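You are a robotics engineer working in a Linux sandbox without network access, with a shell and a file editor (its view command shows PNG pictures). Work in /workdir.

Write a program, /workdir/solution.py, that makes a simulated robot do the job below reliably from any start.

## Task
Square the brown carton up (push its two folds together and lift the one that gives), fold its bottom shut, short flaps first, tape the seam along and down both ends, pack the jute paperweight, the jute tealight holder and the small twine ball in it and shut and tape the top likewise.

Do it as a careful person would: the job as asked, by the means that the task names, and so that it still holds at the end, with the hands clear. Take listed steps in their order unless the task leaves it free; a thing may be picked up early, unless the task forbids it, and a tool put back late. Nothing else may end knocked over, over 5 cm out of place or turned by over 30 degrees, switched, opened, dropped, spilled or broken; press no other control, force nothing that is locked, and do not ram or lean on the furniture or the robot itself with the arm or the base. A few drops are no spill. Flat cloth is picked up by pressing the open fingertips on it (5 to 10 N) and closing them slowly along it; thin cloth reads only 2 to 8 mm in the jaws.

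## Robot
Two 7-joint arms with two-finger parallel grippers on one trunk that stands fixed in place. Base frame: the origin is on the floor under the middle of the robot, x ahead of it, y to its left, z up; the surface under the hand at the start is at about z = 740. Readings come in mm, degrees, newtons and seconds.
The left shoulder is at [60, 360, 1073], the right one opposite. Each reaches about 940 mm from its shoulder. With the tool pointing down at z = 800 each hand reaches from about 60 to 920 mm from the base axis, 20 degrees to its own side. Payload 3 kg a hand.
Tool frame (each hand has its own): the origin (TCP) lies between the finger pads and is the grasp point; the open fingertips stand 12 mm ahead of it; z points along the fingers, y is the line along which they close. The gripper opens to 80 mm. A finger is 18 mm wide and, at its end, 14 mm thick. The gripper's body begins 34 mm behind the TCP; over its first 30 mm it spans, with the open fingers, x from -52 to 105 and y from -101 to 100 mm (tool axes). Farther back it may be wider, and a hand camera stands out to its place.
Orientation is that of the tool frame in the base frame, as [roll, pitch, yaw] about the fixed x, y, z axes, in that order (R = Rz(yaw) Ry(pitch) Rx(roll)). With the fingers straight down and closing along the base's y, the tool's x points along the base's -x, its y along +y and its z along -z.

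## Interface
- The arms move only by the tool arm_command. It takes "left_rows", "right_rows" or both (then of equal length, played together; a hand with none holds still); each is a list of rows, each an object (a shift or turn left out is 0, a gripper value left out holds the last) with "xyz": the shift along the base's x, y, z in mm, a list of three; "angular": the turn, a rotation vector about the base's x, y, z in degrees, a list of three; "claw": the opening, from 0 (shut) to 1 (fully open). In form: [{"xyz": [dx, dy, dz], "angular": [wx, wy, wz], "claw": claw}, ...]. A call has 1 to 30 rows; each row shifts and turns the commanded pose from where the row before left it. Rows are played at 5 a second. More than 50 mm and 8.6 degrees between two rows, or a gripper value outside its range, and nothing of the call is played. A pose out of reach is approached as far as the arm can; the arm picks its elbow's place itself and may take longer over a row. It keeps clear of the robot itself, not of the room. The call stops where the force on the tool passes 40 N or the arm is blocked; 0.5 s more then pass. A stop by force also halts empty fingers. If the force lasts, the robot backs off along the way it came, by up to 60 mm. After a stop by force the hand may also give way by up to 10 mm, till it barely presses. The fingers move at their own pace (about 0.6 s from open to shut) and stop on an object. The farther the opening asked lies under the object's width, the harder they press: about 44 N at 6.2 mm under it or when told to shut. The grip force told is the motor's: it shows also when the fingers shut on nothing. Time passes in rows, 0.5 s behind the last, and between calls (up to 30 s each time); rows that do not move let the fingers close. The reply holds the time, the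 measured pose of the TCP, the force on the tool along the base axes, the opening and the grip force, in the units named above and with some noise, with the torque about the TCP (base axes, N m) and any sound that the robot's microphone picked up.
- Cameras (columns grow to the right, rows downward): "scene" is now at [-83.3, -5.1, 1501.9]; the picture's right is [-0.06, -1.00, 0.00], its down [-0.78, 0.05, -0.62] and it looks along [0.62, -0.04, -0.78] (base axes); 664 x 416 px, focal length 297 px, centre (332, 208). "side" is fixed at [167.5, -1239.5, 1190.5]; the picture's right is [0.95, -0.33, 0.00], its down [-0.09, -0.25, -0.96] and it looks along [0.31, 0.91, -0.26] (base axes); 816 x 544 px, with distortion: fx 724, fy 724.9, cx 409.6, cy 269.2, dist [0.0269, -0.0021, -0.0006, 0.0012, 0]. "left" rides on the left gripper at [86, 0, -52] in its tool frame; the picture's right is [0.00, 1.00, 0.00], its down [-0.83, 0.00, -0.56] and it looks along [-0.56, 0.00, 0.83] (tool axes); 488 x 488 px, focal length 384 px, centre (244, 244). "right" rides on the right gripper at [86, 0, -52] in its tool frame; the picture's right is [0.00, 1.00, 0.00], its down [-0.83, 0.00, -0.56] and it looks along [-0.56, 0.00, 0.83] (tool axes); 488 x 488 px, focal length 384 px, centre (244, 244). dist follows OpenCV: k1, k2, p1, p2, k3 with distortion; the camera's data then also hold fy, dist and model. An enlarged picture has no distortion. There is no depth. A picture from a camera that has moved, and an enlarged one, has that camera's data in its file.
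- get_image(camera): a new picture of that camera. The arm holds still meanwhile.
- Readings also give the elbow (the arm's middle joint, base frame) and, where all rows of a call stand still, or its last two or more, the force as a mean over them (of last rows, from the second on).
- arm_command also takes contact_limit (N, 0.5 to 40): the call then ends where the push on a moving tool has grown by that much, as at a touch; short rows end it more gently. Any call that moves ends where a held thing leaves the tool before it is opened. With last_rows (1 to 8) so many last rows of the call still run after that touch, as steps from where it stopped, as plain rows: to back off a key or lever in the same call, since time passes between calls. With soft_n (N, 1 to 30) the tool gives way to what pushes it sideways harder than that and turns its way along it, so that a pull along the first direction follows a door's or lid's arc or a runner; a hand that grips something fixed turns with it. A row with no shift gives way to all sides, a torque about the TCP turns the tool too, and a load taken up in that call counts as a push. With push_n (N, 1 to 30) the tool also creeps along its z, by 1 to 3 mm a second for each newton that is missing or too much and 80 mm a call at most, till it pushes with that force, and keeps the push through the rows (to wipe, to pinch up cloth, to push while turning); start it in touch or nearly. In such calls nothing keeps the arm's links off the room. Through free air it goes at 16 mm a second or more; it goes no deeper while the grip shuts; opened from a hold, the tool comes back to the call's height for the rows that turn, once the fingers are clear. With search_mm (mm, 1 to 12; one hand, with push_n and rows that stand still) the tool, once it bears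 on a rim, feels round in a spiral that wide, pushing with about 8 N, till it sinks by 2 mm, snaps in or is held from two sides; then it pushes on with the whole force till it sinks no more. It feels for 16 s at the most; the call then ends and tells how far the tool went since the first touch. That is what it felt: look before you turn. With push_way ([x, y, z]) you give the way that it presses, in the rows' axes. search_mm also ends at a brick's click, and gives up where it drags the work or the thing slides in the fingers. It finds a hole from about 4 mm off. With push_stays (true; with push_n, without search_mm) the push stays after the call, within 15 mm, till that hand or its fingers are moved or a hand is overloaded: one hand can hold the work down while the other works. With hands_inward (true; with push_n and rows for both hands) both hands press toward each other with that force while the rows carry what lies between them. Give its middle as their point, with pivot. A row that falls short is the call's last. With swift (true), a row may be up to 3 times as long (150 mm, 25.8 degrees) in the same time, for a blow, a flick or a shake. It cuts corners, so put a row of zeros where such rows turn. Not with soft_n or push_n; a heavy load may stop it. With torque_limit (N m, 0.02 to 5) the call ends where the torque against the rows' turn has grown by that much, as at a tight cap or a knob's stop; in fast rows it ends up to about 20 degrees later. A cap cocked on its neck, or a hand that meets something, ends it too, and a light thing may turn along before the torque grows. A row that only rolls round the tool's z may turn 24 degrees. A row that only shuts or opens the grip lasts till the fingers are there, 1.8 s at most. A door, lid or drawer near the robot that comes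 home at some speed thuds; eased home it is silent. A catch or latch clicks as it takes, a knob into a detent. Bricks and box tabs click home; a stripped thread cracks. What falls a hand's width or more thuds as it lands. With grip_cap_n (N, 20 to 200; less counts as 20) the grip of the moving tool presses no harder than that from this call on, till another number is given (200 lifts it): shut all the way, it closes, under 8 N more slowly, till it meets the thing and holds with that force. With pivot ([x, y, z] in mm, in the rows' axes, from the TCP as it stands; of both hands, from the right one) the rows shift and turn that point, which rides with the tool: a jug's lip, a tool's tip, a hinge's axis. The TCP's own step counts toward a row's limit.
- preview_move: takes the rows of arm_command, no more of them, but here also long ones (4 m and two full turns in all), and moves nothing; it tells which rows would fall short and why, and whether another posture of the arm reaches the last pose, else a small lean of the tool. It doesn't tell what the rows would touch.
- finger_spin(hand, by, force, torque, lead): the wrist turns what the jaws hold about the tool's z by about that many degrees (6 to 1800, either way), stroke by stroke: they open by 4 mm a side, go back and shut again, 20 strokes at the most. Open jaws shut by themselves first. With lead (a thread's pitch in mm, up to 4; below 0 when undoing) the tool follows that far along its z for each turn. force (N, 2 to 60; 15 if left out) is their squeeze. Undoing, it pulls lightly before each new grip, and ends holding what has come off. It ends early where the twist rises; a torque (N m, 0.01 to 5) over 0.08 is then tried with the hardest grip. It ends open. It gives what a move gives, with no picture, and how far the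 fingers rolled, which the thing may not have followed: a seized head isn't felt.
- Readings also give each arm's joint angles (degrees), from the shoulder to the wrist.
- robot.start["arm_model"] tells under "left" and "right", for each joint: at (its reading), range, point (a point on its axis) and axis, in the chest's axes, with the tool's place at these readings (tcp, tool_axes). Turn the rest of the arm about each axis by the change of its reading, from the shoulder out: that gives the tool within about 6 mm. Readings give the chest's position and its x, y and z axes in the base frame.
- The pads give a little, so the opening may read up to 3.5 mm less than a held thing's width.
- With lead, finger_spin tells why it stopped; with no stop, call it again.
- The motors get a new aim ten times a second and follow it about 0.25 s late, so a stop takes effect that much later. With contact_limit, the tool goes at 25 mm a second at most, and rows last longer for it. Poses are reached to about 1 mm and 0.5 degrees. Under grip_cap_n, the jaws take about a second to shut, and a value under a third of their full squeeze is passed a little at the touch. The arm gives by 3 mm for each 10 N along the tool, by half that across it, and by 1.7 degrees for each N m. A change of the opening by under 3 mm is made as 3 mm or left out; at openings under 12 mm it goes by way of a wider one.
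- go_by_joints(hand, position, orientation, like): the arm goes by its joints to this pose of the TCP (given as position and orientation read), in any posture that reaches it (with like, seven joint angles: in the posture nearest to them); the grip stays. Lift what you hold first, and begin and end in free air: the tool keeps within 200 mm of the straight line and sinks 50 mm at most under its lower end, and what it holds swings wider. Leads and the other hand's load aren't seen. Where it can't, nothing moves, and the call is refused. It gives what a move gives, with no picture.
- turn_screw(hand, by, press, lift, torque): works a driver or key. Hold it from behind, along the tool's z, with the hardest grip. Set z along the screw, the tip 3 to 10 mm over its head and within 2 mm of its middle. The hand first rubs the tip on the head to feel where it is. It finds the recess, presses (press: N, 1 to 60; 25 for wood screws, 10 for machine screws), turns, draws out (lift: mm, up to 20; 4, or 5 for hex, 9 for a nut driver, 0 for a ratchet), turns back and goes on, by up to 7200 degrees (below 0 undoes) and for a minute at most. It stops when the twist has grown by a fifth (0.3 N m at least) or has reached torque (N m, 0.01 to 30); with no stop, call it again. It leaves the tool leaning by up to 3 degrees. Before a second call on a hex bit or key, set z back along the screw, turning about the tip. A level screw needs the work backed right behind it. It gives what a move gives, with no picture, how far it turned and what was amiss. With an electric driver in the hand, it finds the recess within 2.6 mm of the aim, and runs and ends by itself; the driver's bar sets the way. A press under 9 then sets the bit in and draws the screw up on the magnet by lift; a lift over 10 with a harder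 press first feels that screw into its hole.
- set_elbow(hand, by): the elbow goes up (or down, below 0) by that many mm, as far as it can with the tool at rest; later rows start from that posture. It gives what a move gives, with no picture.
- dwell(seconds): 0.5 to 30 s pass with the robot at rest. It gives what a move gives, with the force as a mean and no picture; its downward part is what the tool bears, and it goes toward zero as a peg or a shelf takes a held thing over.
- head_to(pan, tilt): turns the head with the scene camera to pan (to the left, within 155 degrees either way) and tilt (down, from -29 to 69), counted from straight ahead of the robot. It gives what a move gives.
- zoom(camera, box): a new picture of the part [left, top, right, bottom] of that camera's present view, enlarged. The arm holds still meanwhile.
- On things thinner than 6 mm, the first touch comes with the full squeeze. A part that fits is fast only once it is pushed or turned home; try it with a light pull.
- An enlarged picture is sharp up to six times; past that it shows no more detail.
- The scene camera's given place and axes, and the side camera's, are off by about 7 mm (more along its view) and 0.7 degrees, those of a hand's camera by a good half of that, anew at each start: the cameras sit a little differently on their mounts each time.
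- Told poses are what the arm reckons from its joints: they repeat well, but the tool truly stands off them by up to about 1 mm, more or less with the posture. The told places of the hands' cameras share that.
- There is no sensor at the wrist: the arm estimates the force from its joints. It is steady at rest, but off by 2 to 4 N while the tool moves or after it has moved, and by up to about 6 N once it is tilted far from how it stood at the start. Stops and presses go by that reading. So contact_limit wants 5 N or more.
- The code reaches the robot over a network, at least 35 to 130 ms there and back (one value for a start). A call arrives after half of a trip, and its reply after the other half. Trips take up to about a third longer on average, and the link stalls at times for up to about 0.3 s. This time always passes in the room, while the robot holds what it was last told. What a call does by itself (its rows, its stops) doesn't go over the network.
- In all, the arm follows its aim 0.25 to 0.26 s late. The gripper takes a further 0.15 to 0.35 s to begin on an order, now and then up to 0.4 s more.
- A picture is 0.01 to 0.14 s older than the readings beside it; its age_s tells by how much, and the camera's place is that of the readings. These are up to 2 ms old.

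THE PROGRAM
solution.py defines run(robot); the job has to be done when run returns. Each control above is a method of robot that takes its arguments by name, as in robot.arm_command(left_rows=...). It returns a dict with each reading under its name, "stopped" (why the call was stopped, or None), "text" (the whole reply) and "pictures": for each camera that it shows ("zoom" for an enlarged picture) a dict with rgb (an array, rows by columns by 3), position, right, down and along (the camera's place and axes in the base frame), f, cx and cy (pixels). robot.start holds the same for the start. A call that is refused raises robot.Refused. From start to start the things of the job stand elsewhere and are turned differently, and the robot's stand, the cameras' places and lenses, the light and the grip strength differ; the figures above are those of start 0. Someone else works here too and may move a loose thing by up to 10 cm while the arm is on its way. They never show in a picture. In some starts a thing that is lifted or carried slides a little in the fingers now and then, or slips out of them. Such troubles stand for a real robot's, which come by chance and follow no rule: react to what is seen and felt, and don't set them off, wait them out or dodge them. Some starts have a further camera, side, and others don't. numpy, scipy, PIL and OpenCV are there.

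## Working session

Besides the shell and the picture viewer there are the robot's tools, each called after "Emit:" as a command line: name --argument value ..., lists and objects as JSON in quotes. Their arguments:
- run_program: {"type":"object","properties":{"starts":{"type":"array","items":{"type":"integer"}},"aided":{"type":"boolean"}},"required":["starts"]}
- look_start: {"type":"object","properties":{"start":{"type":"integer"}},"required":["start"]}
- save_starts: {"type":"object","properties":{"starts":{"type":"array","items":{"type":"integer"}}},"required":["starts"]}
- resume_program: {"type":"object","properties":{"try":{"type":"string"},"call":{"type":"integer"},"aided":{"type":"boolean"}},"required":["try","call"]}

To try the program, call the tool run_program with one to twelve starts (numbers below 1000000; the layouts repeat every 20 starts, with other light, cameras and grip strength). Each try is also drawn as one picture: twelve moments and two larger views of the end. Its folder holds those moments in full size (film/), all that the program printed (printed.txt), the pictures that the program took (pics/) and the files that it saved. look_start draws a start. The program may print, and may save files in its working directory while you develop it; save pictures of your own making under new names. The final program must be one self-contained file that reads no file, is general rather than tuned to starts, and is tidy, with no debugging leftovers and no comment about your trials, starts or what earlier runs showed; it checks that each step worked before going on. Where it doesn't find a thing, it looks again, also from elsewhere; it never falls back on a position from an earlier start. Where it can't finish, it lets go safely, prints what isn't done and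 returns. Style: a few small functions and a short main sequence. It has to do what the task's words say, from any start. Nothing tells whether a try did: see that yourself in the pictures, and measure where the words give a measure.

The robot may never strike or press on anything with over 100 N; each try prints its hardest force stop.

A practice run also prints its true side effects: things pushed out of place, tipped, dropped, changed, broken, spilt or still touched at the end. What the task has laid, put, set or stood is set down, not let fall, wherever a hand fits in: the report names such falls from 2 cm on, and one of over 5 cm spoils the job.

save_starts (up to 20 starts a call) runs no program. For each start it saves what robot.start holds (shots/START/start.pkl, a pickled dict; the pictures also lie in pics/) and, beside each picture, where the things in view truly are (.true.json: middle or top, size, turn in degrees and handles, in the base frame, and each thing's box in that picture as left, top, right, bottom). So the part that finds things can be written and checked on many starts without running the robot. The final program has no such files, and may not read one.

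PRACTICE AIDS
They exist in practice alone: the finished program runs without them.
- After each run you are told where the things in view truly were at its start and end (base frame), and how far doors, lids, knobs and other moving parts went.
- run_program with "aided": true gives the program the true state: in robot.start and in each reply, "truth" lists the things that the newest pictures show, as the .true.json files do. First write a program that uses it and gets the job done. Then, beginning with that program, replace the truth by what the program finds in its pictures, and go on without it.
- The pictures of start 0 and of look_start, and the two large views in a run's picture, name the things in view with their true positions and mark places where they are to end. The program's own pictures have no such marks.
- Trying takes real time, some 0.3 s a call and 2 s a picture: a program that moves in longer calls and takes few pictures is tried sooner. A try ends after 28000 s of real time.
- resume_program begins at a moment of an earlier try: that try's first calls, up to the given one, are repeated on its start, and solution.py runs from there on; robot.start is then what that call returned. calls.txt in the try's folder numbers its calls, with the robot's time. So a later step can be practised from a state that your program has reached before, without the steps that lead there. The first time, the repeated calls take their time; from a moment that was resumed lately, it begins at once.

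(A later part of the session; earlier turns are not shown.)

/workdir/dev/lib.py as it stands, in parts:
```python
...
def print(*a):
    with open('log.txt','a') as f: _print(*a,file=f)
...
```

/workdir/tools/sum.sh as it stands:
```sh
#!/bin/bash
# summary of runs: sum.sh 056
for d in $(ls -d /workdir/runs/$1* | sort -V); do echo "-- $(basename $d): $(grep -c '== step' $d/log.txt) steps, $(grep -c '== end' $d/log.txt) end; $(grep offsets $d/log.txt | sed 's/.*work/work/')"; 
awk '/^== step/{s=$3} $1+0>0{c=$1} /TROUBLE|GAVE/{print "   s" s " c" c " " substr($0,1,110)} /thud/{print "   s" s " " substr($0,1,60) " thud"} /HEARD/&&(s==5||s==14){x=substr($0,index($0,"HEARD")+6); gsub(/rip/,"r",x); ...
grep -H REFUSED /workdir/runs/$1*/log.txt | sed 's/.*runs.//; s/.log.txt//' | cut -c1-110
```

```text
Trouble: the arm was stopped (stopped in row 4 (right hand): the held thing left the tool; the commanded pose is now the measured one).

start 138: the program ran to its end; ended at 1087 s after 570 calls; force stops 0; side effects: none; picture: runs/096_start138/film.png
truly, at the start (base frame, mm): jute paperweight middle [526.0, 142.0, 765.0], turned 110.0 degrees; brown carton inside top [459.0, -153.0, 828.0], turned -88.0 degrees; jute tealight holder middle [620.0, 176.0, 769.0], turned 110.0 degrees; small twine ball middle [432.0, 107.0, 770.0], turned 110.0 degrees; project board middle [526.0, 142.0, 744.0], turned 110.0 degrees; brown carton back bottom flap middle [414.0, -324.0, 752.0], turned to 0.0 degrees (shut 90.0, open 0.0); brown carton back wall middle [508.0, -321.0, 752.0], turned to 178.0 degrees (shut 90.0, open 0.0); brown carton right bottom flap middle [419.0, -359.0, 745.0], turned to -0.0 degrees (shut 90.0, open 0.0); brown carton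 right wall middle [509.0, -357.0, 745.0], turned to 2.0 degrees (shut 90.0, open 0.0); brown carton front bottom flap middle [409.0, -154.0, 742.0], turned to 0.0 degrees (shut 90.0, open 0.0); brown carton back top flap middle [602.0, -319.0, 752.0], turned to 0.0 degrees (shut 90.0, open 0.0); brown carton left bottom flap middle [412.0, -119.0, 749.0], turned to 0.0 degrees (shut 90.0, open 0.0); brown carton left wall middle [502.0, -116.0, 749.0], turned to 2.0 degrees (shut 90.0, open 0.0); brown carton front top flap middle [597.0, -149.0, 742.0], turned to 0.0 degrees (shut 90.0, open 0.0); brown carton left top flap middle [592.0, -114.0, 749.0], turned to 0.0 degrees (shut 90.0, open 0.0); red tape gun middle [477.0, -538.0, 769.0], turned 17.0 degrees
truly, at the end (base frame, mm): brown carton middle [469.0, -240.0, 792.0], turned -92.0 degrees; jute paperweight middle [408.0, -147.0, 764.0], turned 179.0 degrees; brown carton inside top [383.0, -237.0, 748.0], turned -92.0 degrees; jute tealight holder middle [404.0, -313.0, 767.0], turned 128.0 degrees; small twine ball middle [402.0, -234.0, 764.0], turned 133.0 degrees; red tape gun middle [478.0, -537.0, 769.0], turned 18.0 degrees; brown carton right top flap middle [379.0, -318.0, 839.0], turned to 90.0 degrees (shut 90.0, open 0.0); brown carton right wall middle [378.0, -361.0, 792.0], turned to 88.2 degrees (shut 90.0, open 0.0); brown carton front top flap middle [426.0, -238.0, 843.0], turned to 90.2 degrees (shut 90.0, open 0.0); brown carton back top flap middle [339.0, -241.0, 843.0], turned to 90.3 degrees (shut 90.0, open 0.0); brown carton right bottom flap middle [379.0, -318.0, 745.0], turned to 89.7 degrees (shut 90.0, open 0.0); brown carton back wall middle [296.0, -239.0, 792.0],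 turned to 91.8 degrees (shut 90.0, open 0.0); lining kit tray middle [610.0, 658.0, 758.0], turned -90.0 degrees; brown carton front bottom flap middle [426.0, -238.0, 742.0], turned to 90.0 degrees (shut 90.0, open 0.0); brown carton back bottom flap middle [339.0, -241.0, 742.0], turned to 90.0 degrees (shut 90.0, open 0.0); brown carton left top flap middle [386.0, -161.0, 839.0], turned to 90.0 degrees (shut 90.0, open 0.0)
truly, parts that move: brown carton back bottom flap turns from 90 (shut) to 0 (open) degrees: 0 at the start, 0 to 90.2 on the way, 90 at the end; brown carton back wall turns from 90 (shut) to 0 (open) degrees: 178 at the start, 50.1 to 178 on the way, 91.8 at the end; brown carton right bottom flap turns from 90 (shut) to 0 (open) degrees: -0 at the start, -0.1 to 124.2 on the way, 89.7 at the end; brown carton right wall turns from 90 (shut) to 0 (open) degrees: 2 at the start, 2 to 129.9 on the way, 88.2 at the end; brown carton front bottom flap turns from 90 (shut) to 0 (open) degrees: 0 at the start, -4.2 to 90.3 on the way, 90 at the end; brown carton back top flap turns from 90 (shut) to 0 (open) degrees: 0 at the start, -4.3 to 90.3 on the way, 90.3 at the end; brown carton left bottom flap turns from 90 (shut) to 0 (open) degrees: 0 at the start, -3.4 to 127.1 on the way, 89.7 at the end; brown carton left wall turns from 90 (shut) to 0 (open) degrees: 2 at the start, 2 to 129.9 on the way, 88.2 at the end

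start 139: the program ran to its end; ended at 1130 s after 581 calls; force stops 0; side effects: none; picture: runs/096_start139/film.png
truly, at the start (base frame, mm): brown carton middle [561.0, -79.0, 742.0], turned -95.0 degrees; jute paperweight middle [667.0, 205.0, 765.0], turned 102.0 degrees; brown carton inside top [517.0, -75.0, 828.0], turned -95.0 degrees; jute tealight holder middle [765.0, 226.0, 769.0], turned 102.0 degrees; small twine ball middle [569.0, 185.0, 770.0], turned 102.0 degrees; brown carton back wall middle [548.0, -248.0, 752.0], turned to 178.0 degrees (shut 90.0, open 0.0); brown carton back top flap middle [641.0, -255.0, 752.0], turned to 0.0 degrees (shut 90.0, open 0.0); brown carton left wall middle [564.0, -44.0, 749.0], turned to 2.0 degrees (shut 90.0, open 0.0); brown carton front top flap middle [655.0, -86.0, 742.0], turned to 0.0 degrees (shut 90.0, open 0.0); brown carton left top flap middle [654.0, -51.0, 749.0], turned to 0.0 degrees (shut 90.0, open 0.0); carton leaflet middle [822.0, -151.0, 873.0], turned -101.0 degrees; brown carton right wall middle [545.0, -283.0, 745.0], turned to 2.0 degrees (shut 90.0, open 0.0); brown carton back bottom flap middle [454.0, -240.0, 752.0], turned to 0.0 degrees (shut 90.0, open 0.0); brown carton right top flap middle [635.0, -290.0, 745.0], turned to -0.0 degrees (shut 90.0, open 0.0); brown carton front bottom flap middle [468.0, -71.0, 742.0], turned to 0.0 degrees (shut 90.0, open 0.0); project board middle [667.0, 205.0, 744.0], turned 102.0 degrees
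truly, at the end (base frame, mm): brown carton middle [492.0, -189.0, 792.0], turned -89.0 degrees; jute paperweight middle [422.0, -100.0, 764.0], turned -177.0 degrees; brown carton inside top [405.0, -191.0, 748.0], turned -89.0 degrees; jute tealight holder middle [432.0, -265.0, 767.0], turned 117.0 degrees; small twine ball middle [426.0, -185.0, 764.0], turned 118.0 degrees; red tape gun middle [547.0, -553.0, 769.0], turned 4.0 degrees; brown carton right wall middle [407.0, -316.0, 792.0], turned to 88.2 degrees (shut 90.0, open 0.0); brown carton right top flap middle [405.0, -272.0, 839.0], turned to 90.0 degrees (shut 90.0, open 0.0); brown carton front top flap middle [448.0, -190.0, 843.0], turned to 90.2 degrees (shut 90.0, open 0.0); brown carton right bottom flap middle [405.0, -272.0, 745.0], turned to 89.7 degrees (shut 90.0, open 0.0); brown carton back top flap middle [361.0, -197.0, 843.0], turned to 90.3 degrees (shut 90.0, open 0.0)
truly, parts that move: brown carton back wall turns from 90 (shut) to 0 (open) degrees: 178 at the start, 49.3 to 178 on the way, 91.8 at the end; brown carton back top flap turns from 90 (shut) to 0 (open) degrees: 0 at the start, -1.8 to 90.3 on the way, 90.3 at the end; brown carton left wall turns from 90 (shut) to 0 (open) degrees: 2 at the start, 2 to 130.7 on the way, 88.2 at the end; brown carton front top flap turns from 90 (shut) to 0 (open) degrees: 0 at the start, -0.7 to 90.3 on the way, 90.2 at the end; brown carton left top flap turns from 90 (shut) to 0 (open) degrees: 0 at the start, -0.5 to 123.5 on the way, 90 at the end; brown carton right wall turns from 90 (shut) to 0 (open) degrees: 2 at the start, 2 to 130.7 on the way, 88.2 at the end; brown carton back bottom flap turns from 90 (shut) to 0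 (open) degrees: 0 at the start, -1.6 to 90.3 on the way, 90 at the end; brown carton right top flap turns from 90 (shut) to 0 (open) degrees: -0 at the start, -2.3 to 124.5 on the way, 90 at the end

start 140: the program ran to its end; ended at 1129 s after 574 calls; force stops 0; side effects: none; picture: runs/096_start140/film.png
truly, at the start (base frame, mm): jute paperweight middle [496.0, 182.0, 765.0], turned 20.0 degrees; brown carton inside top [503.0, -156.0, 828.0], turned -83.0 degrees; jute tealight holder middle [530.0, 88.0, 769.0], turned 20.0 degrees; small twine ball middle [462.0, 276.0, 770.0], turned 20.0 degrees; project board middle [496.0, 182.0, 744.0], turned 20.0 degrees; brown carton back wall middle [568.0, -319.0, 752.0], turned to 178.0 degrees (shut 90.0, open 0.0); brown carton back bottom flap middle [474.0, -330.0, 752.0], turned to 0.0 degrees (shut 90.0, open 0.0); brown carton front bottom flap middle [454.0, -162.0, 742.0], turned to 0.0 degrees (shut 90.0, open 0.0); brown carton left wall middle [543.0, -116.0, 749.0], turned to 2.0 degrees (shut 90.0, open 0.0); brown carton left bottom flap middle [454.0, -126.0, 749.0], turned to 0.0 degrees (shut 90.0, open 0.0); brown carton right wall middle [572.0, -354.0, 745.0], turned to 2.0 degrees (shut 90.0, open 0.0); brown carton right bottom flap middle [482.0, -365.0, 745.0], turned to -0.0 degrees (shut 90.0, open 0.0); brown carton back top flap middle [661.0, -308.0, 752.0], turned to 0.0 degrees (shut 90.0, open 0.0); brown carton front top flap middle [640.0, -139.0, 742.0], turned to 0.0 degrees (shut 90.0, open 0.0); brown carton left top flap middle [632.0, -105.0, 749.0], turned to 0.0 degrees (shut 90.0, open 0.0); brown carton right top flap middle [661.0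, -343.0, 745.0], turned to -0.0 degrees (shut 90.0, open 0.0)
truly, at the end (base frame, mm): brown carton middle [472.0, -186.0, 792.0], turned -89.0 degrees; jute paperweight middle [406.0, -94.0, 764.0], turned 1.0 degrees; brown carton inside top [385.0, -187.0, 748.0], turned -89.0 degrees; jute tealight holder middle [409.0, -259.0, 767.0], turned 46.0 degrees; small twine ball middle [404.0, -178.0, 764.0], turned 43.0 degrees; red tape gun middle [484.0, -565.0, 769.0], turned 1.0 degrees; brown carton right wall middle [387.0, -309.0, 792.0], turned to 89.7 degrees (shut 90.0, open 0.0); brown carton right top flap middle [386.0, -266.0, 839.0], turned to 90.0 degrees (shut 90.0, open 0.0); brown carton right bottom flap middle [386.0, -266.0, 745.0], turned to 89.7 degrees (shut 90.0, open 0.0); brown carton front top flap middle [429.0, -187.0, 843.0], turned to 90.2 degrees (shut 90.0, open 0.0); brown carton back top flap middle [342.0, -188.0, 843.0], turned to 90.3 degrees (shut 90.0, open 0.0); lining kit tray middle [610.0, 708.0, 758.0], turned -90.0 degrees
truly, parts that move: brown carton back wall turns from 90 (shut) to 0 (open) degrees: 178 at the start, 49.4 to 178 on the way, 90.3 at the end; brown carton back bottom flap turns from 90 (shut) to 0 (open) degrees: 0 at the start, -0.3 to 90.3 on the way, 90 at the end; brown carton front bottom flap turns from 90 (shut) to 0 (open) degrees: 0 at the start, -2.4 to 90.3 on the way, 90 at the end; brown carton left wall turns from 90 (shut) to 0 (open) degrees: 2 at the start, 2 to 130.6 on the way, 89.7 at the end; brown carton left bottom flap turns from 90 (shut) to 0 (open) degrees: 0 at the start, -3 to 125.5 on the way, 89.7 at the end; brown carton right wall turns from 90 (shut) to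 0 (open) degrees: 2 at the start, 2 to 130.6 on the way, 89.7 at the end; brown carton right bottom flap turns from 90 (shut) to 0 (open) degrees: -0 at the start, -0.1 to 125 on the way, 89.7 at the end; brown carton back top flap turns from 90 (shut) to 0 (open) degrees: 0 at the start, -3.2 to 90.3 on the way, 90.3 at the end

start 141: the program ran to its end; ended at 1049 s after 549 calls; force stops 0; side effects: none; picture: runs/096_start141/film.png
truly, at the start (base frame, mm): jute paperweight middle [431.0, 269.0, 765.0], turned -32.0 degrees; brown carton inside top [375.0, -90.0, 828.0], turned -90.0 degrees; jute tealight holder middle [378.0, 184.0, 769.0], turned -32.0 degrees; small twine ball middle [483.0, 354.0, 770.0], turned -32.0 degrees; carton leaflet middle [715.0, -145.0, 873.0], turned -90.0 degrees; brown carton back top flap middle [514.0, -260.0, 752.0], turned to 0.0 degrees (shut 90.0, open 0.0); brown carton back wall middle [420.0, -260.0, 752.0], turned to 178.0 degrees (shut 90.0, open 0.0); brown carton front top flap middle [514.0, -90.0, 742.0], turned to 0.0 degrees (shut 90.0, open 0.0); project board middle [431.0, 269.0, 744.0], turned -32.0 degrees; brown carton left top flap middle [510.0, -55.0, 749.0], turned to 0.0 degrees (shut 90.0, open 0.0); red tape gun middle [450.0, -479.0, 769.0], turned 0.0 degrees; brown carton left wall middle [420.0, -55.0, 749.0], turned to 2.0 degrees (shut 90.0, open 0.0); brown carton back bottom flap middle [326.0, -260.0, 752.0], turned to 0.0 degrees (shut 90.0, open 0.0); brown carton front bottom flap middle [326.0, -90.0, 742.0], turned to 0.0 degrees (shut 90.0, open 0.0); brown carton left bottom flap middle [330.0, -55.0, 749.0], turned to 0.0 degrees (shut 90.0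, open 0.0)
truly, at the end (base frame, mm): brown carton middle [474.0, -184.0, 792.0], turned -89.0 degrees; jute paperweight middle [407.0, -94.0, 764.0], turned 2.0 degrees; brown carton inside top [387.0, -185.0, 748.0], turned -89.0 degrees; jute tealight holder middle [413.0, -261.0, 767.0], turned -9.0 degrees; small twine ball middle [406.0, -178.0, 764.0], turned -17.0 degrees; red tape gun middle [451.0, -481.0, 769.0], turned 0.0 degrees; brown carton right top flap middle [387.0, -266.0, 839.0], turned to 90.0 degrees (shut 90.0, open 0.0); brown carton right wall middle [389.0, -309.0, 792.0], turned to 88.2 degrees (shut 90.0, open 0.0); brown carton back top flap middle [344.0, -191.0, 843.0], turned to 90.3 degrees (shut 90.0, open 0.0); brown carton front top flap middle [431.0, -184.0, 843.0], turned to 90.2 degrees (shut 90.0, open 0.0); brown carton back wall middle [300.0, -191.0, 792.0], turned to 91.8 degrees (shut 90.0, open 0.0); brown carton back bottom flap middle [344.0, -191.0, 742.0], turned to 90.0 degrees (shut 90.0, open 0.0); brown carton left top flap middle [387.0, -109.0, 839.0], turned to 90.0 degrees (shut 90.0, open 0.0); brown carton front bottom flap middle [431.0, -184.0, 742.0], turned to 90.0 degrees (shut 90.0, open 0.0); lining kit tray middle [560.0, 758.0, 758.0], turned -90.0 degrees
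truly, parts that move: brown carton back top flap turns from 90 (shut) to 0 (open) degrees: 0 at the start, -2.3 to 90.3 on the way, 90.3 at the end; brown carton back wall turns from 90 (shut) to 0 (open) degrees: 178 at the start, 50.2 to 178 on the way, 91.8 at the end; brown carton front top flap turns from 90 (shut) to 0 (open) degrees: 0 at the start, -0.4 to 90.3 on the way, 90.2 at the end; brown carton left top flap turns from 90 (shut) to 0 (open) degrees: 0 at the start, -1.4 to 124.7 on the way, 90 at the end; brown carton left wall turns from 90 (shut) to 0 (open) degrees: 2 at the start, 2 to 129.8 on the way, 88.2 at the end; brown carton back bottom flap turns from 90 (shut) to 0 (open) degrees: 0 at the start, -0.3 to 90.2 on the way, 90 at the end; brown carton front bottom flap turns from 90 (shut) to 0 (open) degrees: 0 at the start, -0.9 to 90.3 on the way, 90 at the end; brown carton left bottom flap turns from 90 (shut) to 0 (open) degrees: 0 at the start, -3.1 to 126.3 on the way, 89.7 at the end

start 142: the program ran to its end; ended at 1072 s after 566 calls; force stops 0; side effects: none; picture: runs/096_start142/film.png
truly, at the start (base frame, mm): brown carton middle [409.0, -45.0, 742.0], turned -104.0 degrees; jute paperweight middle [472.0, 290.0, 765.0], turned -45.0 degrees; brown carton inside top [366.0, -34.0, 828.0], turned -104.0 degrees; jute tealight holder middle [401.0, 219.0, 769.0], turned -45.0 degrees; small twine ball middle [542.0, 361.0, 770.0], turned -45.0 degrees; brown carton left top flap middle [505.0, -33.0, 749.0], turned to 0.0 degrees (shut 90.0, open 0.0); brown carton front top flap middle [500.0, -68.0, 742.0], turned to 0.0 degrees (shut 90.0, open 0.0); carton leaflet middle [683.0,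 -96.0, 873.0], turned -89.0 degrees; brown carton left wall middle [418.0, -11.0, 749.0], turned to 2.0 degrees (shut 90.0, open 0.0); project board middle [472.0, 290.0, 744.0], turned -45.0 degrees; brown carton back top flap middle [459.0, -233.0, 752.0], turned to 0.0 degrees (shut 90.0, open 0.0); brown carton left bottom flap middle [331.0, 11.0, 749.0], turned to 0.0 degrees (shut 90.0, open 0.0); brown carton front bottom flap middle [318.0, -22.0, 742.0], turned to 0.0 degrees (shut 90.0, open 0.0); brown carton back wall middle [368.0, -210.0, 752.0], turned to 178.0 degrees (shut 90.0, open 0.0); brown carton back bottom flap middle [277.0, -187.0, 752.0], turned to 0.0 degrees (shut 90.0, open 0.0); red tape gun middle [478.0, -407.0, 769.0], turned -7.0 degrees
truly, at the end (base frame, mm): brown carton middle [469.0, -179.0, 792.0], turned -90.0 degrees; jute paperweight middle [405.0, -87.0, 764.0], turned 0.0 degrees; brown carton inside top [382.0, -178.0, 748.0], turned -90.0 degrees; jute tealight holder middle [406.0, -251.0, 767.0], turned -35.0 degrees; small twine ball middle [401.0, -171.0, 764.0], turned -36.0 degrees; brown carton right top flap middle [381.0, -259.0, 839.0], turned to 90.0 degrees (shut 90.0, open 0.0); brown carton right wall middle [381.0, -302.0, 792.0], turned to 89.0 degrees (shut 90.0, open 0.0); red tape gun middle [477.0, -408.0, 769.0], turned -7.0 degrees; brown carton front top flap middle [426.0, -179.0, 843.0], turned to 90.2 degrees (shut 90.0, open 0.0); brown carton back top flap middle [339.0, -181.0, 843.0], turned to 90.3 degrees (shut 90.0, open 0.0); brown carton back wall middle [296.0, -181.0, 792.0], turned to 91.0 degrees (shut 90.0, open 0.0); brown carton left top flap middle [384.0, -101.0, 839.0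], turned to 90.0 degrees (shut 90.0, open 0.0); brown carton front bottom flap middle [426.0, -179.0, 742.0], turned to 90.0 degrees (shut 90.0, open 0.0); brown carton back bottom flap middle [339.0, -181.0, 742.0], turned to 90.0 degrees (shut 90.0, open 0.0); brown carton left bottom flap middle [384.0, -101.0, 745.0], turned to 89.7 degrees (shut 90.0, open 0.0); brown carton left wall middle [383.0, -58.0, 792.0], turned to 89.0 degrees (shut 90.0, open 0.0)
truly, parts that move: brown carton left top flap turns from 90 (shut) to 0 (open) degrees: 0 at the start, -1.2 to 123.6 on the way, 90 at the end; brown carton front top flap turns from 90 (shut) to 0 (open) degrees: 0 at the start, -0.2 to 90.3 on the way, 90.2 at the end; brown carton left wall turns from 90 (shut) to 0 (open) degrees: 2 at the start, 2 to 130 on the way, 89 at the end; brown carton back top flap turns from 90 (shut) to 0 (open) degrees: 0 at the start, -1.5 to 90.3 on the way, 90.3 at the end; brown carton left bottom flap turns from 90 (shut) to 0 (open) degrees: 0 at the start, -3.4 to 125 on the way, 89.7 at the end; brown carton front bottom flap turns from 90 (shut) to 0 (open) degrees: 0 at the start, -2.9 to 90.3 on the way, 90 at the end; brown carton back wall turns from 90 (shut) to 0 (open) degrees: 178 at the start, 50 to 178 on the way, 91 at the end; brown carton back bottom flap turns from 90 (shut) to 0 (open) degrees: 0 at the start, 0 to 90.3 on the way, 90 at the end

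start 145: the program ran to its end; ended at 1317 s after 661 calls; force stops 0; side effects: none; picture: runs/096_start145/film.png
truly, at the start (base frame, mm): brown carton middle [637.0, -209.0, 742.0], turned -89.0 degrees; jute paperweight middle [703.0, 113.0, 765.0], turned -158.0 degrees; brown carton inside top [592.0, -210.0, 828.0], turned -89.0 degrees; jute tealight holder middle [666.0, 206.0, 769.0], turned -158.0 degrees; small twine ball middle [741.0, 21.0, 770.0], turned -158.0 degrees; brown carton back bottom flap middle [546.0, -381.0, 752.0], turned to 0.0 degrees (shut 90.0, open 0.0); brown carton right bottom flap middle [550.0, -416.0, 745.0], turned to -0.0 degrees (shut 90.0, open 0.0); brown carton front bottom flap middle [543.0, -211.0, 742.0], turned to 0.0 degrees (shut 90.0, open 0.0); brown carton left bottom flap middle [546.0, -176.0, 749.0], turned to 0.0 degrees (shut 90.0, open 0.0); brown carton back wall middle [640.0, -379.0, 752.0], turned to 178.0 degrees (shut 90.0, open 0.0); project board middle [703.0, 113.0, 744.0], turned -158.0 degrees; brown carton right wall middle [640.0, -414.0, 745.0], turned to 2.0 degrees (shut 90.0, open 0.0); brown carton left wall middle [636.0, -174.0, 749.0], turned to 2.0 degrees (shut 90.0, open 0.0); brown carton back top flap middle [733.0, -377.0, 752.0], turned to 0.0 degrees (shut 90.0, open 0.0); brown carton right top flap middle [730.0, -413.0, 745.0], turned to -0.0 degrees (shut 90.0, open 0.0); brown carton front top flap middle [730.0, -208.0, 742.0], turned to 0.0 degrees (shut 90.0, open 0.0)
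truly, at the end (base frame, mm): brown carton middle [670.0, -162.0, 792.0], turned -90.0 degrees; jute paperweight middle [601.0, -71.0, 764.0], turned -179.0 degrees; brown carton inside top [583.0, -161.0, 748.0], turned -90.0 degrees; jute tealight holder middle [603.0, -238.0, 767.0], turned -139.0 degrees; small twine ball middle [598.0, -156.0, 764.0], turned -136.0 degrees; red tape gun middle [769.0, -624.0, 769.0], turned -1.0 degrees; brown carton right wall middle [582.0, -286.0, 792.0], turned to 88.2 degrees (shut 90.0, open 0.0); brown carton right top flap middle [581.0, -242.0, 839.0], turned to 90.0 degrees (shut 90.0, open 0.0)
truly, parts that move: brown carton back bottom flap turns from 90 (shut) to 0 (open) degrees: 0 at the start, -1.1 to 90.3 on the way, 90 at the end; brown carton right bottom flap turns from 90 (shut) to 0 (open) degrees: -0 at the start, -0 to 123.7 on the way, 89.7 at the end; brown carton front bottom flap turns from 90 (shut) to 0 (open) degrees: 0 at the start, 0 to 90.3 on the way, 90 at the end; brown carton left bottom flap turns from 90 (shut) to 0 (open) degrees: 0 at the start, -3.7 to 121.4 on the way, 89.7 at the end; brown carton back wall turns from 90 (shut) to 0 (open) degrees: 178 at the start, 47.8 to 178 on the way, 91.8 at the end; brown carton right wall turns from 90 (shut) to 0 (open) degrees: 2 at the start, 2 to 132.2 on the way, 88.2 at the end; brown carton left wall turns from 90 (shut) to 0 (open) degrees: 2 at the start, 2 to 132.2 on the way, 88.2 at the end; brown carton back top flap turns from 90 (shut) to 0 (open) degrees: 0 at the start, -2.6 to 90.3 on the way, 90.3 at the end

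start 148: the program ran to its end; ended at 1260 s after 655 calls; force stops 0; side effects: none; picture: runs/096_start148/film.png
truly, at the start (base frame, mm): brown carton middle [660.0, -217.0, 742.0], turned -61.0 degrees; jute paperweight middle [751.0, 112.0, 765.0], turned 35.0 degrees; brown carton inside top [621.0, -238.0, 828.0], turned -61.0 degrees; jute tealight holder middle [809.0, 30.0, 769.0], turned 35.0 degrees; small twine ball middle [694.0, 194.0, 770.0], turned 35.0 degrees; brown carton left bottom flap middle [564.0, -229.0, 749.0], turned to 0.0 degrees (shut 90.0, open 0.0); brown carton front bottom flap middle [578.0, -262.0, 742.0], turned to 0.0 degrees (shut 90.0, open 0.0); project board middle [751.0, 112.0, 744.0], turned 35.0 degrees; brown carton left wall middle [643.0, -186.0, 749.0], turned to 2.0 degrees (shut 90.0, open 0.0); brown carton back bottom flap middle [659.0, -411.0, 752.0], turned to 0.0 degrees (shut 90.0, open 0.0); brown carton left top flap middle [722.0, -143.0, 749.0], turned to 0.0 degrees (shut 90.0, open 0.0); brown carton right bottom flap middle [680.0, -440.0, 745.0], turned to -0.0 degrees (shut 90.0, open 0.0); brown carton front top flap middle [742.0, -172.0, 742.0], turned to 0.0 degrees (shut 90.0, open 0.0); brown carton back wall middle [742.0, -366.0, 752.0], turned to 178.0 degrees (shut 90.0, open 0.0); brown carton right wall middle [759.0, -397.0, 745.0], turned to 2.0 degrees (shut 90.0, open 0.0)
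truly, at the end (base frame, mm): brown carton middle [674.0, -133.0, 792.0], turned -90.0 degrees; jute paperweight middle [610.0, -46.0, 763.0], turned 1.0 degrees; brown carton inside top [588.0, -132.0, 748.0], turned -90.0 degrees; jute tealight holder middle [596.0, -218.0, 767.0], turned 37.0 degrees; small twine ball middle [606.0, -122.0, 764.0], turned 54.0 degrees; red tape gun middle [720.0, -593.0, 769.0], turned 20.0 degrees; brown carton right wall middle [587.0, -254.0, 792.0], turned to 89.8 degrees (shut 90.0, open 0.0); brown carton right top flap middle [587.0, -211.0, 839.0], turned to 90.0 degrees (shut 90.0, open 0.0)
truly, parts that move: brown carton left bottom flap turns from 90 (shut) to 0 (open) degrees: 0 at the start, -3.8 to 120.3 on the way, 89.7 at the end; brown carton front bottom flap turns from 90 (shut) to 0 (open) degrees: 0 at the start, 0 to 90.3 on the way, 90 at the end; brown carton left wall turns from 90 (shut) to 0 (open) degrees: 2 at the start, 2 to 132.7 on the way, 89.8 at the end; brown carton back bottom flap turns from 90 (shut) to 0 (open) degrees: 0 at the start, -1.5 to 90.3 on the way, 90 at the end; brown carton left top flap turns from 90 (shut) to 0 (open) degrees: 0 at the start, -1.5 to 121.7 on the way, 90 at the end; brown carton right bottom flap turns from 90 (shut) to 0 (open) degrees: -0 at the start, -0.1 to 126.1 on the way, 89.7 at the end; brown carton front top flap turns from 90 (shut) to 0 (open) degrees: 0 at the start, -0.3 to 90.3 on the way, 90.2 at the end; brown carton back wall turns from 90 (shut) to 0 (open) degrees: 178 at the start, 47.3 to 178 on the way, 90.2 at the end

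start 150: the program ran to its end; ended at 1246 s after 652 calls; force stops 0; side effects: none; picture: runs/096_start150/film.png
truly, at the start (base frame, mm): brown carton middle [678.0, -224.0, 742.0], turned -71.0 degrees; jute paperweight middle [644.0, 161.0, 765.0], turned -171.0 degrees; brown carton inside top [636.0, -238.0, 828.0], turned -71.0 degrees; jute tealight holder middle [628.0, 260.0, 769.0], turned -171.0 degrees; small twine ball middle [660.0, 62.0, 770.0], turned -171.0 degrees; brown carton left bottom flap middle [581.0, -219.0, 749.0], turned to 0.0 degrees (shut 90.0, open 0.0); brown carton front bottom flap middle [589.0, -254.0, 742.0], turned to 0.0 degrees (shut 90.0, open 0.0); project board middle [644.0, 161.0, 744.0], turned -171.0 degrees; brown carton left wall middle [667.0, -191.0, 749.0], turned to 2.0 degrees (shut 90.0, open 0.0); brown carton back bottom flap middle [643.0, -415.0, 752.0], turned to 0.0 degrees (shut 90.0, open 0.0); brown carton right bottom flap middle [658.0, -447.0, 745.0], turned to -0.0 degrees (shut 90.0, open 0.0); brown carton back wall middle [732.0, -385.0, 752.0], turned to 178.0 degrees (shut 90.0, open 0.0); brown carton left top flap middle [752.0, -162.0, 749.0], turned to 0.0 degrees (shut 90.0, open 0.0); brown carton front top flap middle [767.0, -194.0, 742.0], turned to 0.0 degrees (shut 90.0, open 0.0); brown carton back top flap middle [821.0, -355.0, 752.0], turned to 0.0 degrees (shut 90.0, open 0.0); brown carton right top flap middle [828.0, -390.0, 745.0], turned to -0.0 degrees (shut 90.0, open 0.0)
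truly, at the end (base frame, mm): brown carton middle [629.0, -150.0, 792.0], turned -90.0 degrees; jute paperweight middle [568.0, -58.0, 764.0], turned -179.0 degrees; brown carton inside top [542.0, -149.0, 748.0], turned -90.0 degrees; jute tealight holder middle [567.0, -224.0, 767.0], turned -150.0 degrees; small twine ball middle [561.0, -143.0, 764.0], turned -151.0 degrees; red tape gun middle [703.0, -572.0, 769.0], turned -10.0 degrees; brown carton right top flap middle [540.0, -230.0, 839.0], turned to 90.0 degrees (shut 90.0, open 0.0)
truly, parts that move: brown carton left bottom flap turns from 90 (shut) to 0 (open) degrees: 0 at the start, -4.2 to 122.8 on the way, 89.7 at the end; brown carton front bottom flap turns from 90 (shut) to 0 (open) degrees: 0 at the start, 0 to 90.3 on the way, 90 at the end; brown carton left wall turns from 90 (shut) to 0 (open) degrees: 2 at the start, 2 to 131.8 on the way, 88.3 at the end; brown carton back bottom flap turns from 90 (shut) to 0 (open) degrees: 0 at the start, -1 to 90.3 on the way, 90 at the end; brown carton right bottom flap turns from 90 (shut) to 0 (open) degrees: -0 at the start, -0.2 to 123.4 on the way, 89.7 at the end; brown carton back wall turns from 90 (shut) to 0 (open) degrees: 178 at the start, 48.2 to 178 on the way, 91.7 at the end; brown carton left top flap turns from 90 (shut) to 0 (open) degrees: 0 at the start, -1.4 to 122.2 on the way, 90 at the end; brown carton front top flap turns from 90 (shut) to 0 (open) degrees: 0 at the start, -0.3 to 90.1 on the way, 90.1 at the end

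start 152: the program ran to its end; ended at 1073 s after 556 calls; force stops 0; side effects: none; picture: runs/096_start152/film.png
truly, at the start (base frame, mm): jute paperweight middle [551.0, 145.0, 765.0], turned -92.0 degrees; brown carton inside top [375.0, -140.0, 828.0], turned -90.0 degrees; jute tealight holder middle [451.0, 148.0, 769.0], turned -92.0 degrees; small twine ball middle [651.0, 142.0, 770.0], turned -92.0 degrees; carton leaflet middle [715.0, -195.0, 873.0], turned -90.0 degrees; brown carton back top flap middle [514.0, -310.0, 752.0], turned to 0.0 degrees (shut 90.0, open 0.0); brown carton back wall middle [420.0, -310.0, 752.0], turned to 178.0 degrees (shut 90.0, open 0.0); project board middle [551.0, 145.0, 744.0], turned -92.0 degrees; brown carton front top flap middle [514.0, -140.0, 742.0], turned to 0.0 degrees (shut 90.0, open 0.0); brown carton left top flap middle [510.0, -105.0, 749.0], turned to 0.0 degrees (shut 90.0, open 0.0); brown carton left wall middle [420.0, -105.0, 749.0], turned to 2.0 degrees (shut 90.0, open 0.0); brown carton back bottom flap middle [326.0, -310.0, 752.0], turned to 0.0 degrees (shut 90.0, open 0.0); red tape gun middle [450.0, -529.0, 769.0], turned 0.0 degrees; brown carton front bottom flap middle [326.0, -140.0, 742.0], turned to 0.0 degrees (shut 90.0, open 0.0); brown carton left bottom flap middle [330.0, -105.0, 749.0], turned to 0.0 degrees (shut 90.0, open 0.0)
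truly, at the end (base frame, mm): brown carton middle [474.0, -191.0, 792.0], turned -90.0 degrees; jute paperweight middle [407.0, -99.0, 764.0], turned 0.0 degrees; brown carton inside top [388.0, -191.0, 748.0], turned -90.0 degrees; jute tealight holder middle [409.0, -261.0, 767.0], turned -69.0 degrees; small twine ball middle [407.0, -183.0, 764.0], turned -68.0 degrees; red tape gun middle [453.0, -530.0, 769.0], turned 0.0 degrees; brown carton right top flap middle [387.0, -270.0, 839.0], turned to 90.0 degrees (shut 90.0, open 0.0); brown carton right wall middle [387.0, -314.0, 792.0], turned to 89.5 degrees (shut 90.0, open 0.0); brown carton front top flap middle [431.0, -191.0, 843.0], turned to 90.2 degrees (shut 90.0, open 0.0); brown carton back top flap middle [344.0, -192.0, 843.0], turned to 90.3 degrees (shut 90.0, open 0.0); lining kit tray middle [560.0, 708.0, 758.0], turned -90.0 degrees; brown carton back wall middle [301.0, -192.0, 792.0], turned to 90.5 degrees (shut 90.0, open 0.0); brown carton front bottom flap middle [431.0, -191.0, 742.0], turned to 90.0 degrees (shut 90.0, open 0.0); brown carton back bottom flap middle [344.0, -192.0, 742.0], turned to 90.0 degrees (shut 90.0, open 0.0)
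truly, parts that move: brown carton back top flap turns from 90 (shut) to 0 (open) degrees: 0 at the start, -3.1 to 90.3 on the way, 90.3 at the end; brown carton back wall turns from 90 (shut) to 0 (open) degrees: 178 at the start, 49.9 to 178 on the way, 90.5 at the end; brown carton front top flap turns from 90 (shut) to 0 (open) degrees: 0 at the start, 0 to 90.3 on the way, 90.2 at the end; brown carton left top flap turns from 90 (shut) to 0 (open) degrees: 0 at the start, -1.4 to 124.3 on the way, 90 at the end; brown carton left wall turns from 90 (shut) to 0 (open) degrees: 2 at the start, 2 to 130.1 on the way, 89.5 at the end; brown carton back bottom flap turns from 90 (shut) to 0 (open) degrees: 0 at the start, -0.5 to 90.3 on the way, 90 at the end; brown carton front bottom flap turns from 90 (shut) to 0 (open) degrees: 0 at the start, -2.1 to 90.3 on the way, 90 at the end; brown carton left bottom flap turns from 90 (shut) to 0 (open) degrees: 0 at the start, -3.7 to 125.2 on the way, 89.7 at the end
```

```bash
cd /workdir; mkdir -p dev/final_096; cp final/*.py dev/final_096/; tools/sum.sh 096 | grep -v "^--\|^    min" | cut -c1-170; tools/sum.sh 096 | grep "^    min" | tr -d '\n'; echo; grep -h "TROUBLE\|fit tape gun 0.[6-9].*err \[" runs/096_start137/log.txt | cut -c1-110
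```

```text
   g21.1 <6.2> r <22.0> r r <5.2> rrrrrr r <10.0> r S <6.6> r <22.8> r r <5.9> rrrr r <8.2> r Sr S
   g37.0 <5.7> r <17.9> r r <9.3> rrrrrr r <6.9> r S <6.6> r <14.8> r r <9.3> rrrrr r <10.3> r S
   s10 c376 TROUBLE the jute tealight holder was missed
   s14 c517 TROUBLE the arm was stopped (stopped in row 5 (right hand): the held thing left the tool; the commanded pose i
   s14 c653 TROUBLE the arm was stopped (stopped in row 4 (right hand): the held thing left the tool; the commanded pose i
   g44.1 <9.3> r <17.5> r r <8.5> rrrrrr r <8.5> r S <6.4> <6.7> <6.4> r <13.8> r r <9.0> rrrrr r <10.6> r S
   g33.2 <5.6> r <18.4> r r <5.2> rrrrrr r <4.2> r S <6.2> r <19.2> r r <5.3> rrrrr r <7.5> r S
   g22.5 <9.1> r <23.6> r r <10.6> rrrrr r <9.9> r S <6.7> r <16.8> r r <8.9> rrrrrr r <11.5> r S
   g21.0 <6.0> r <18.1> r r <8.2> rrrrr r <10.7> r S <6.6> r <20.6> r r <8.2> rrrr r <12.0> r Sr S
   g33.4 <6.1> r <16.8> r r <8.5> rrrr r <9.6> r S <6.9> r <15.6> r r <8.5> rrrrrr r <11.0> r S
   g25.5 <5.8> r <17.3> r r <8.1> rrrrr r <10.5> r S <6.8> r <14.9> r r <8.9> rrrrrr r <11.5> r S
   g26.0 <6.0> r <24.3> r r <6.8> rrrr r <11.3> r S <7.0> r <14.9> r r <8.4> rrrr r <17.5> r Sr S
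   g24.8 <6.6> r <20.2> r r <6.2> rrrrrr r <12.6> r S <6.4> r <20.3> r r <7.0> rrrrr r <12.0> rSr S
   g40.4 <6.9> r <16.1> r r <7.6> rrrrrr r <11.4> r S <6.6> r <13.5> r r <7.5> rrrrrr r <12.4> r S
   g27.7 <6.8> r <19.5> r r <9.0> rrrrrr r <12.5> r S <7.1> r <13.8> r r <10.0> rrrrrr r <12.8> r S
    min42 min54 min55    min39 min54 min52    min43 min56 min57    min48 min57 min59    min54 min55 min57    min52 min59 min55    min52 min50 min58    min57 min55 min61    min43 min59 min62    min43 min60 min64    min51 min62 min54    min40 min54 min54
   fit tape gun 0.92 [ 529. -591.  770.   -2.    0.] err [ 5.9 -0.9  0.   0.1  0. ]
   fit tape gun 0.81 [ 523. -592.  766.   -2.    0.] err [ 0.3 -1.3 -5.   0.1  0. ]
   fit tape gun 0.82 [ 523. -592.  766.   -2.    0.] err [ 0.2 -1.3 -5.   0.1  0. ]
   fit tape gun 0.82 [ 524. -594.  766.   -2.    0.] err [-0.1 -1.  -4.9  0.3  0. ]
TROUBLE the jute tealight holder was missed
   fit tape gun 0.82 [ 524. -594.  766.   -2.    0.] err [-0.  -1.2 -5.   0.3  0. ]
TROUBLE the arm was stopped (stopped in row 5 (right hand): the held thing left the tool; the commanded pose i
   fit tape gun 0.62 [ 605. -628.  770.   -1.    0.] err [75.9 15.1  0.  -0.7  0. ]
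   fit tape gun 0.62 [ 606. -628.  770.   -1.    0.] err [76.2 15.   0.  -0.7  0. ]
   fit tape gun 0.65 [ 606. -628.  769.   -1.    0.] err [76.2 15.4 -1.9 -0.6  0. ]
   fit tape gun 0.72 [ 564. -707.  770.   -7.    0.] err [ 4.3 35.8  0.   1.3  0. ]
   fit tape gun 0.71 [ 564. -708.  770.   -7.    0.] err [ 4.9 35.5  0.   1.2  0. ]
   fit tape gun 0.63 [ 566. -708.  766.   -7.    0.] err [ 6.6 35.  -5.   1.3  0. ]
   fit tape gun 0.72 [ 520. -589.  770.   -1.    0.] err [ 0.7 36.5  0.   1.   0. ]
   fit tape gun 0.69 [ 522. -589.  770.   -1.    0.] err [ 2.9 36.1  0.   0.8  0. ]
   fit tape gun 0.65 [ 522. -590.  766.   -1.    0.] err [ 3.5 35.6 -5.   1.   0. ]
   fit tape gun 0.78 [ 583. -607.  766.  -32.    0.] err [-0.3 -1.2 -5.  -0.2  0. ]
   fit tape gun 0.82 [ 523. -594.  766.   -1.    0.] err [ 0.5 -1.1 -5.   0.7  0. ]
TROUBLE the arm was stopped (stopped in row 4 (right hand): the held thing left the tool; the commanded pose i
   fit tape gun 0.81 [ 540. -607.  766.    4.    0.] err [ 0.7 -0.9 -5.   0.2  0. ]
   fit tape gun 0.60 [ 635. -697.  770.   14.    0.] err [68.7 34.4  0.  -0.9  0. ]
   fit tape gun 0.67 [ 634. -695.  770.   15.    0.] err [67.8 35.7 -0.7 -0.2  0. ]
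   fit tape gun 0.70 [ 584. -734.  770.    9.    0.] err [-5.1 36.5  0.   0.8  0. ]
   fit tape gun 0.68 [ 585. -734.  770.    9.    0.] err [-4.5 36.4  0.   0.6  0. ]
   fit tape gun 0.69 [ 586. -735.  766.    9.    0.] err [-3.1 36.1 -5.   0.8  0. ]
   fit tape gun 0.72 [ 520. -584.  770.   -2.    0.] err [ 2.4 33.1  0.   1.4  0. ]
   fit tape gun 0.70 [ 520. -580.  770.   -2.    0.] err [ 3.6 34.5  0.   1.1  0. ]
   fit tape gun 0.65 [ 520. -578.  766.   -2.    0.] err [ 3.8 35.  -5.   1.   0. ]
   fit tape gun 0.78 [ 580. -606.  766.  -32.    0.] err [-0.4 -1.5 -5.  -0.   0. ]
   fit tape gun 0.82 [ 522. -594.  766.   -2.    0.] err [-0.4 -1.2 -5.   0.2  0. ]
```

```bash
cd /workdir; cat > final/fin.sh <<'EOF'
#!/bin/bash
# final build: no shim, no practice log lines
cd /workdir/final; cat a_core.py b_fit.py b_eyes.py c_steps.py d_job.py z_main.py | grep -v -E '(^|[ :])log\("' > ../solution.py; python3 -m py_compile ../solution.py
EOF
chmod +x final/fin.sh; final/fin.sh; wc -l solution.py; grep -n "log(\|open(\|truth\|pickle\|start [0-9]\|layout" solution.py; awk 'length>120' solution.py | wc -l; python3 -m pyflakes solution.py 2>&1 | head; python3 - <<'EOF'
import ast,re
s=open('/workdir/solution.py').read(); t=ast.parse(s)
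names=[n.name for n in ast.walk(t) if isinstance(n,(ast.FunctionDef,ast.ClassDef))]
names+=[x.id for n in t.body if isinstance(n,ast.Assign) for tg in n.targets for x in ast.walk(tg) if isinstance(x,ast.Name)]
print('used once:',[n for n in set(names) if len(re.findall(r'\b'+n+r'\b',s))<2])
print(sorted(((n.end_lineno-n.lineno+1,n.name) for n in ast.walk(t) if isinstance(n,ast.FunctionDef)),reverse=True)[:6])
EOF
```

```text
1142 solution.py
283:        return cv2.GaussianBlur(tint(np.log(self.rgb + 6)), (0, 0), blur)
588:def crack_open(arms, flat):
628:    crack_open(arms, flat)
0
python3.13: No module named pyflakes
used once: ['run']
[(37, 'lay_tape'), (30, 'move'), (29, 'fold_long_flaps'), (26, 'pack'), (22, 'slide_clear'), (21, 'survey')]
```

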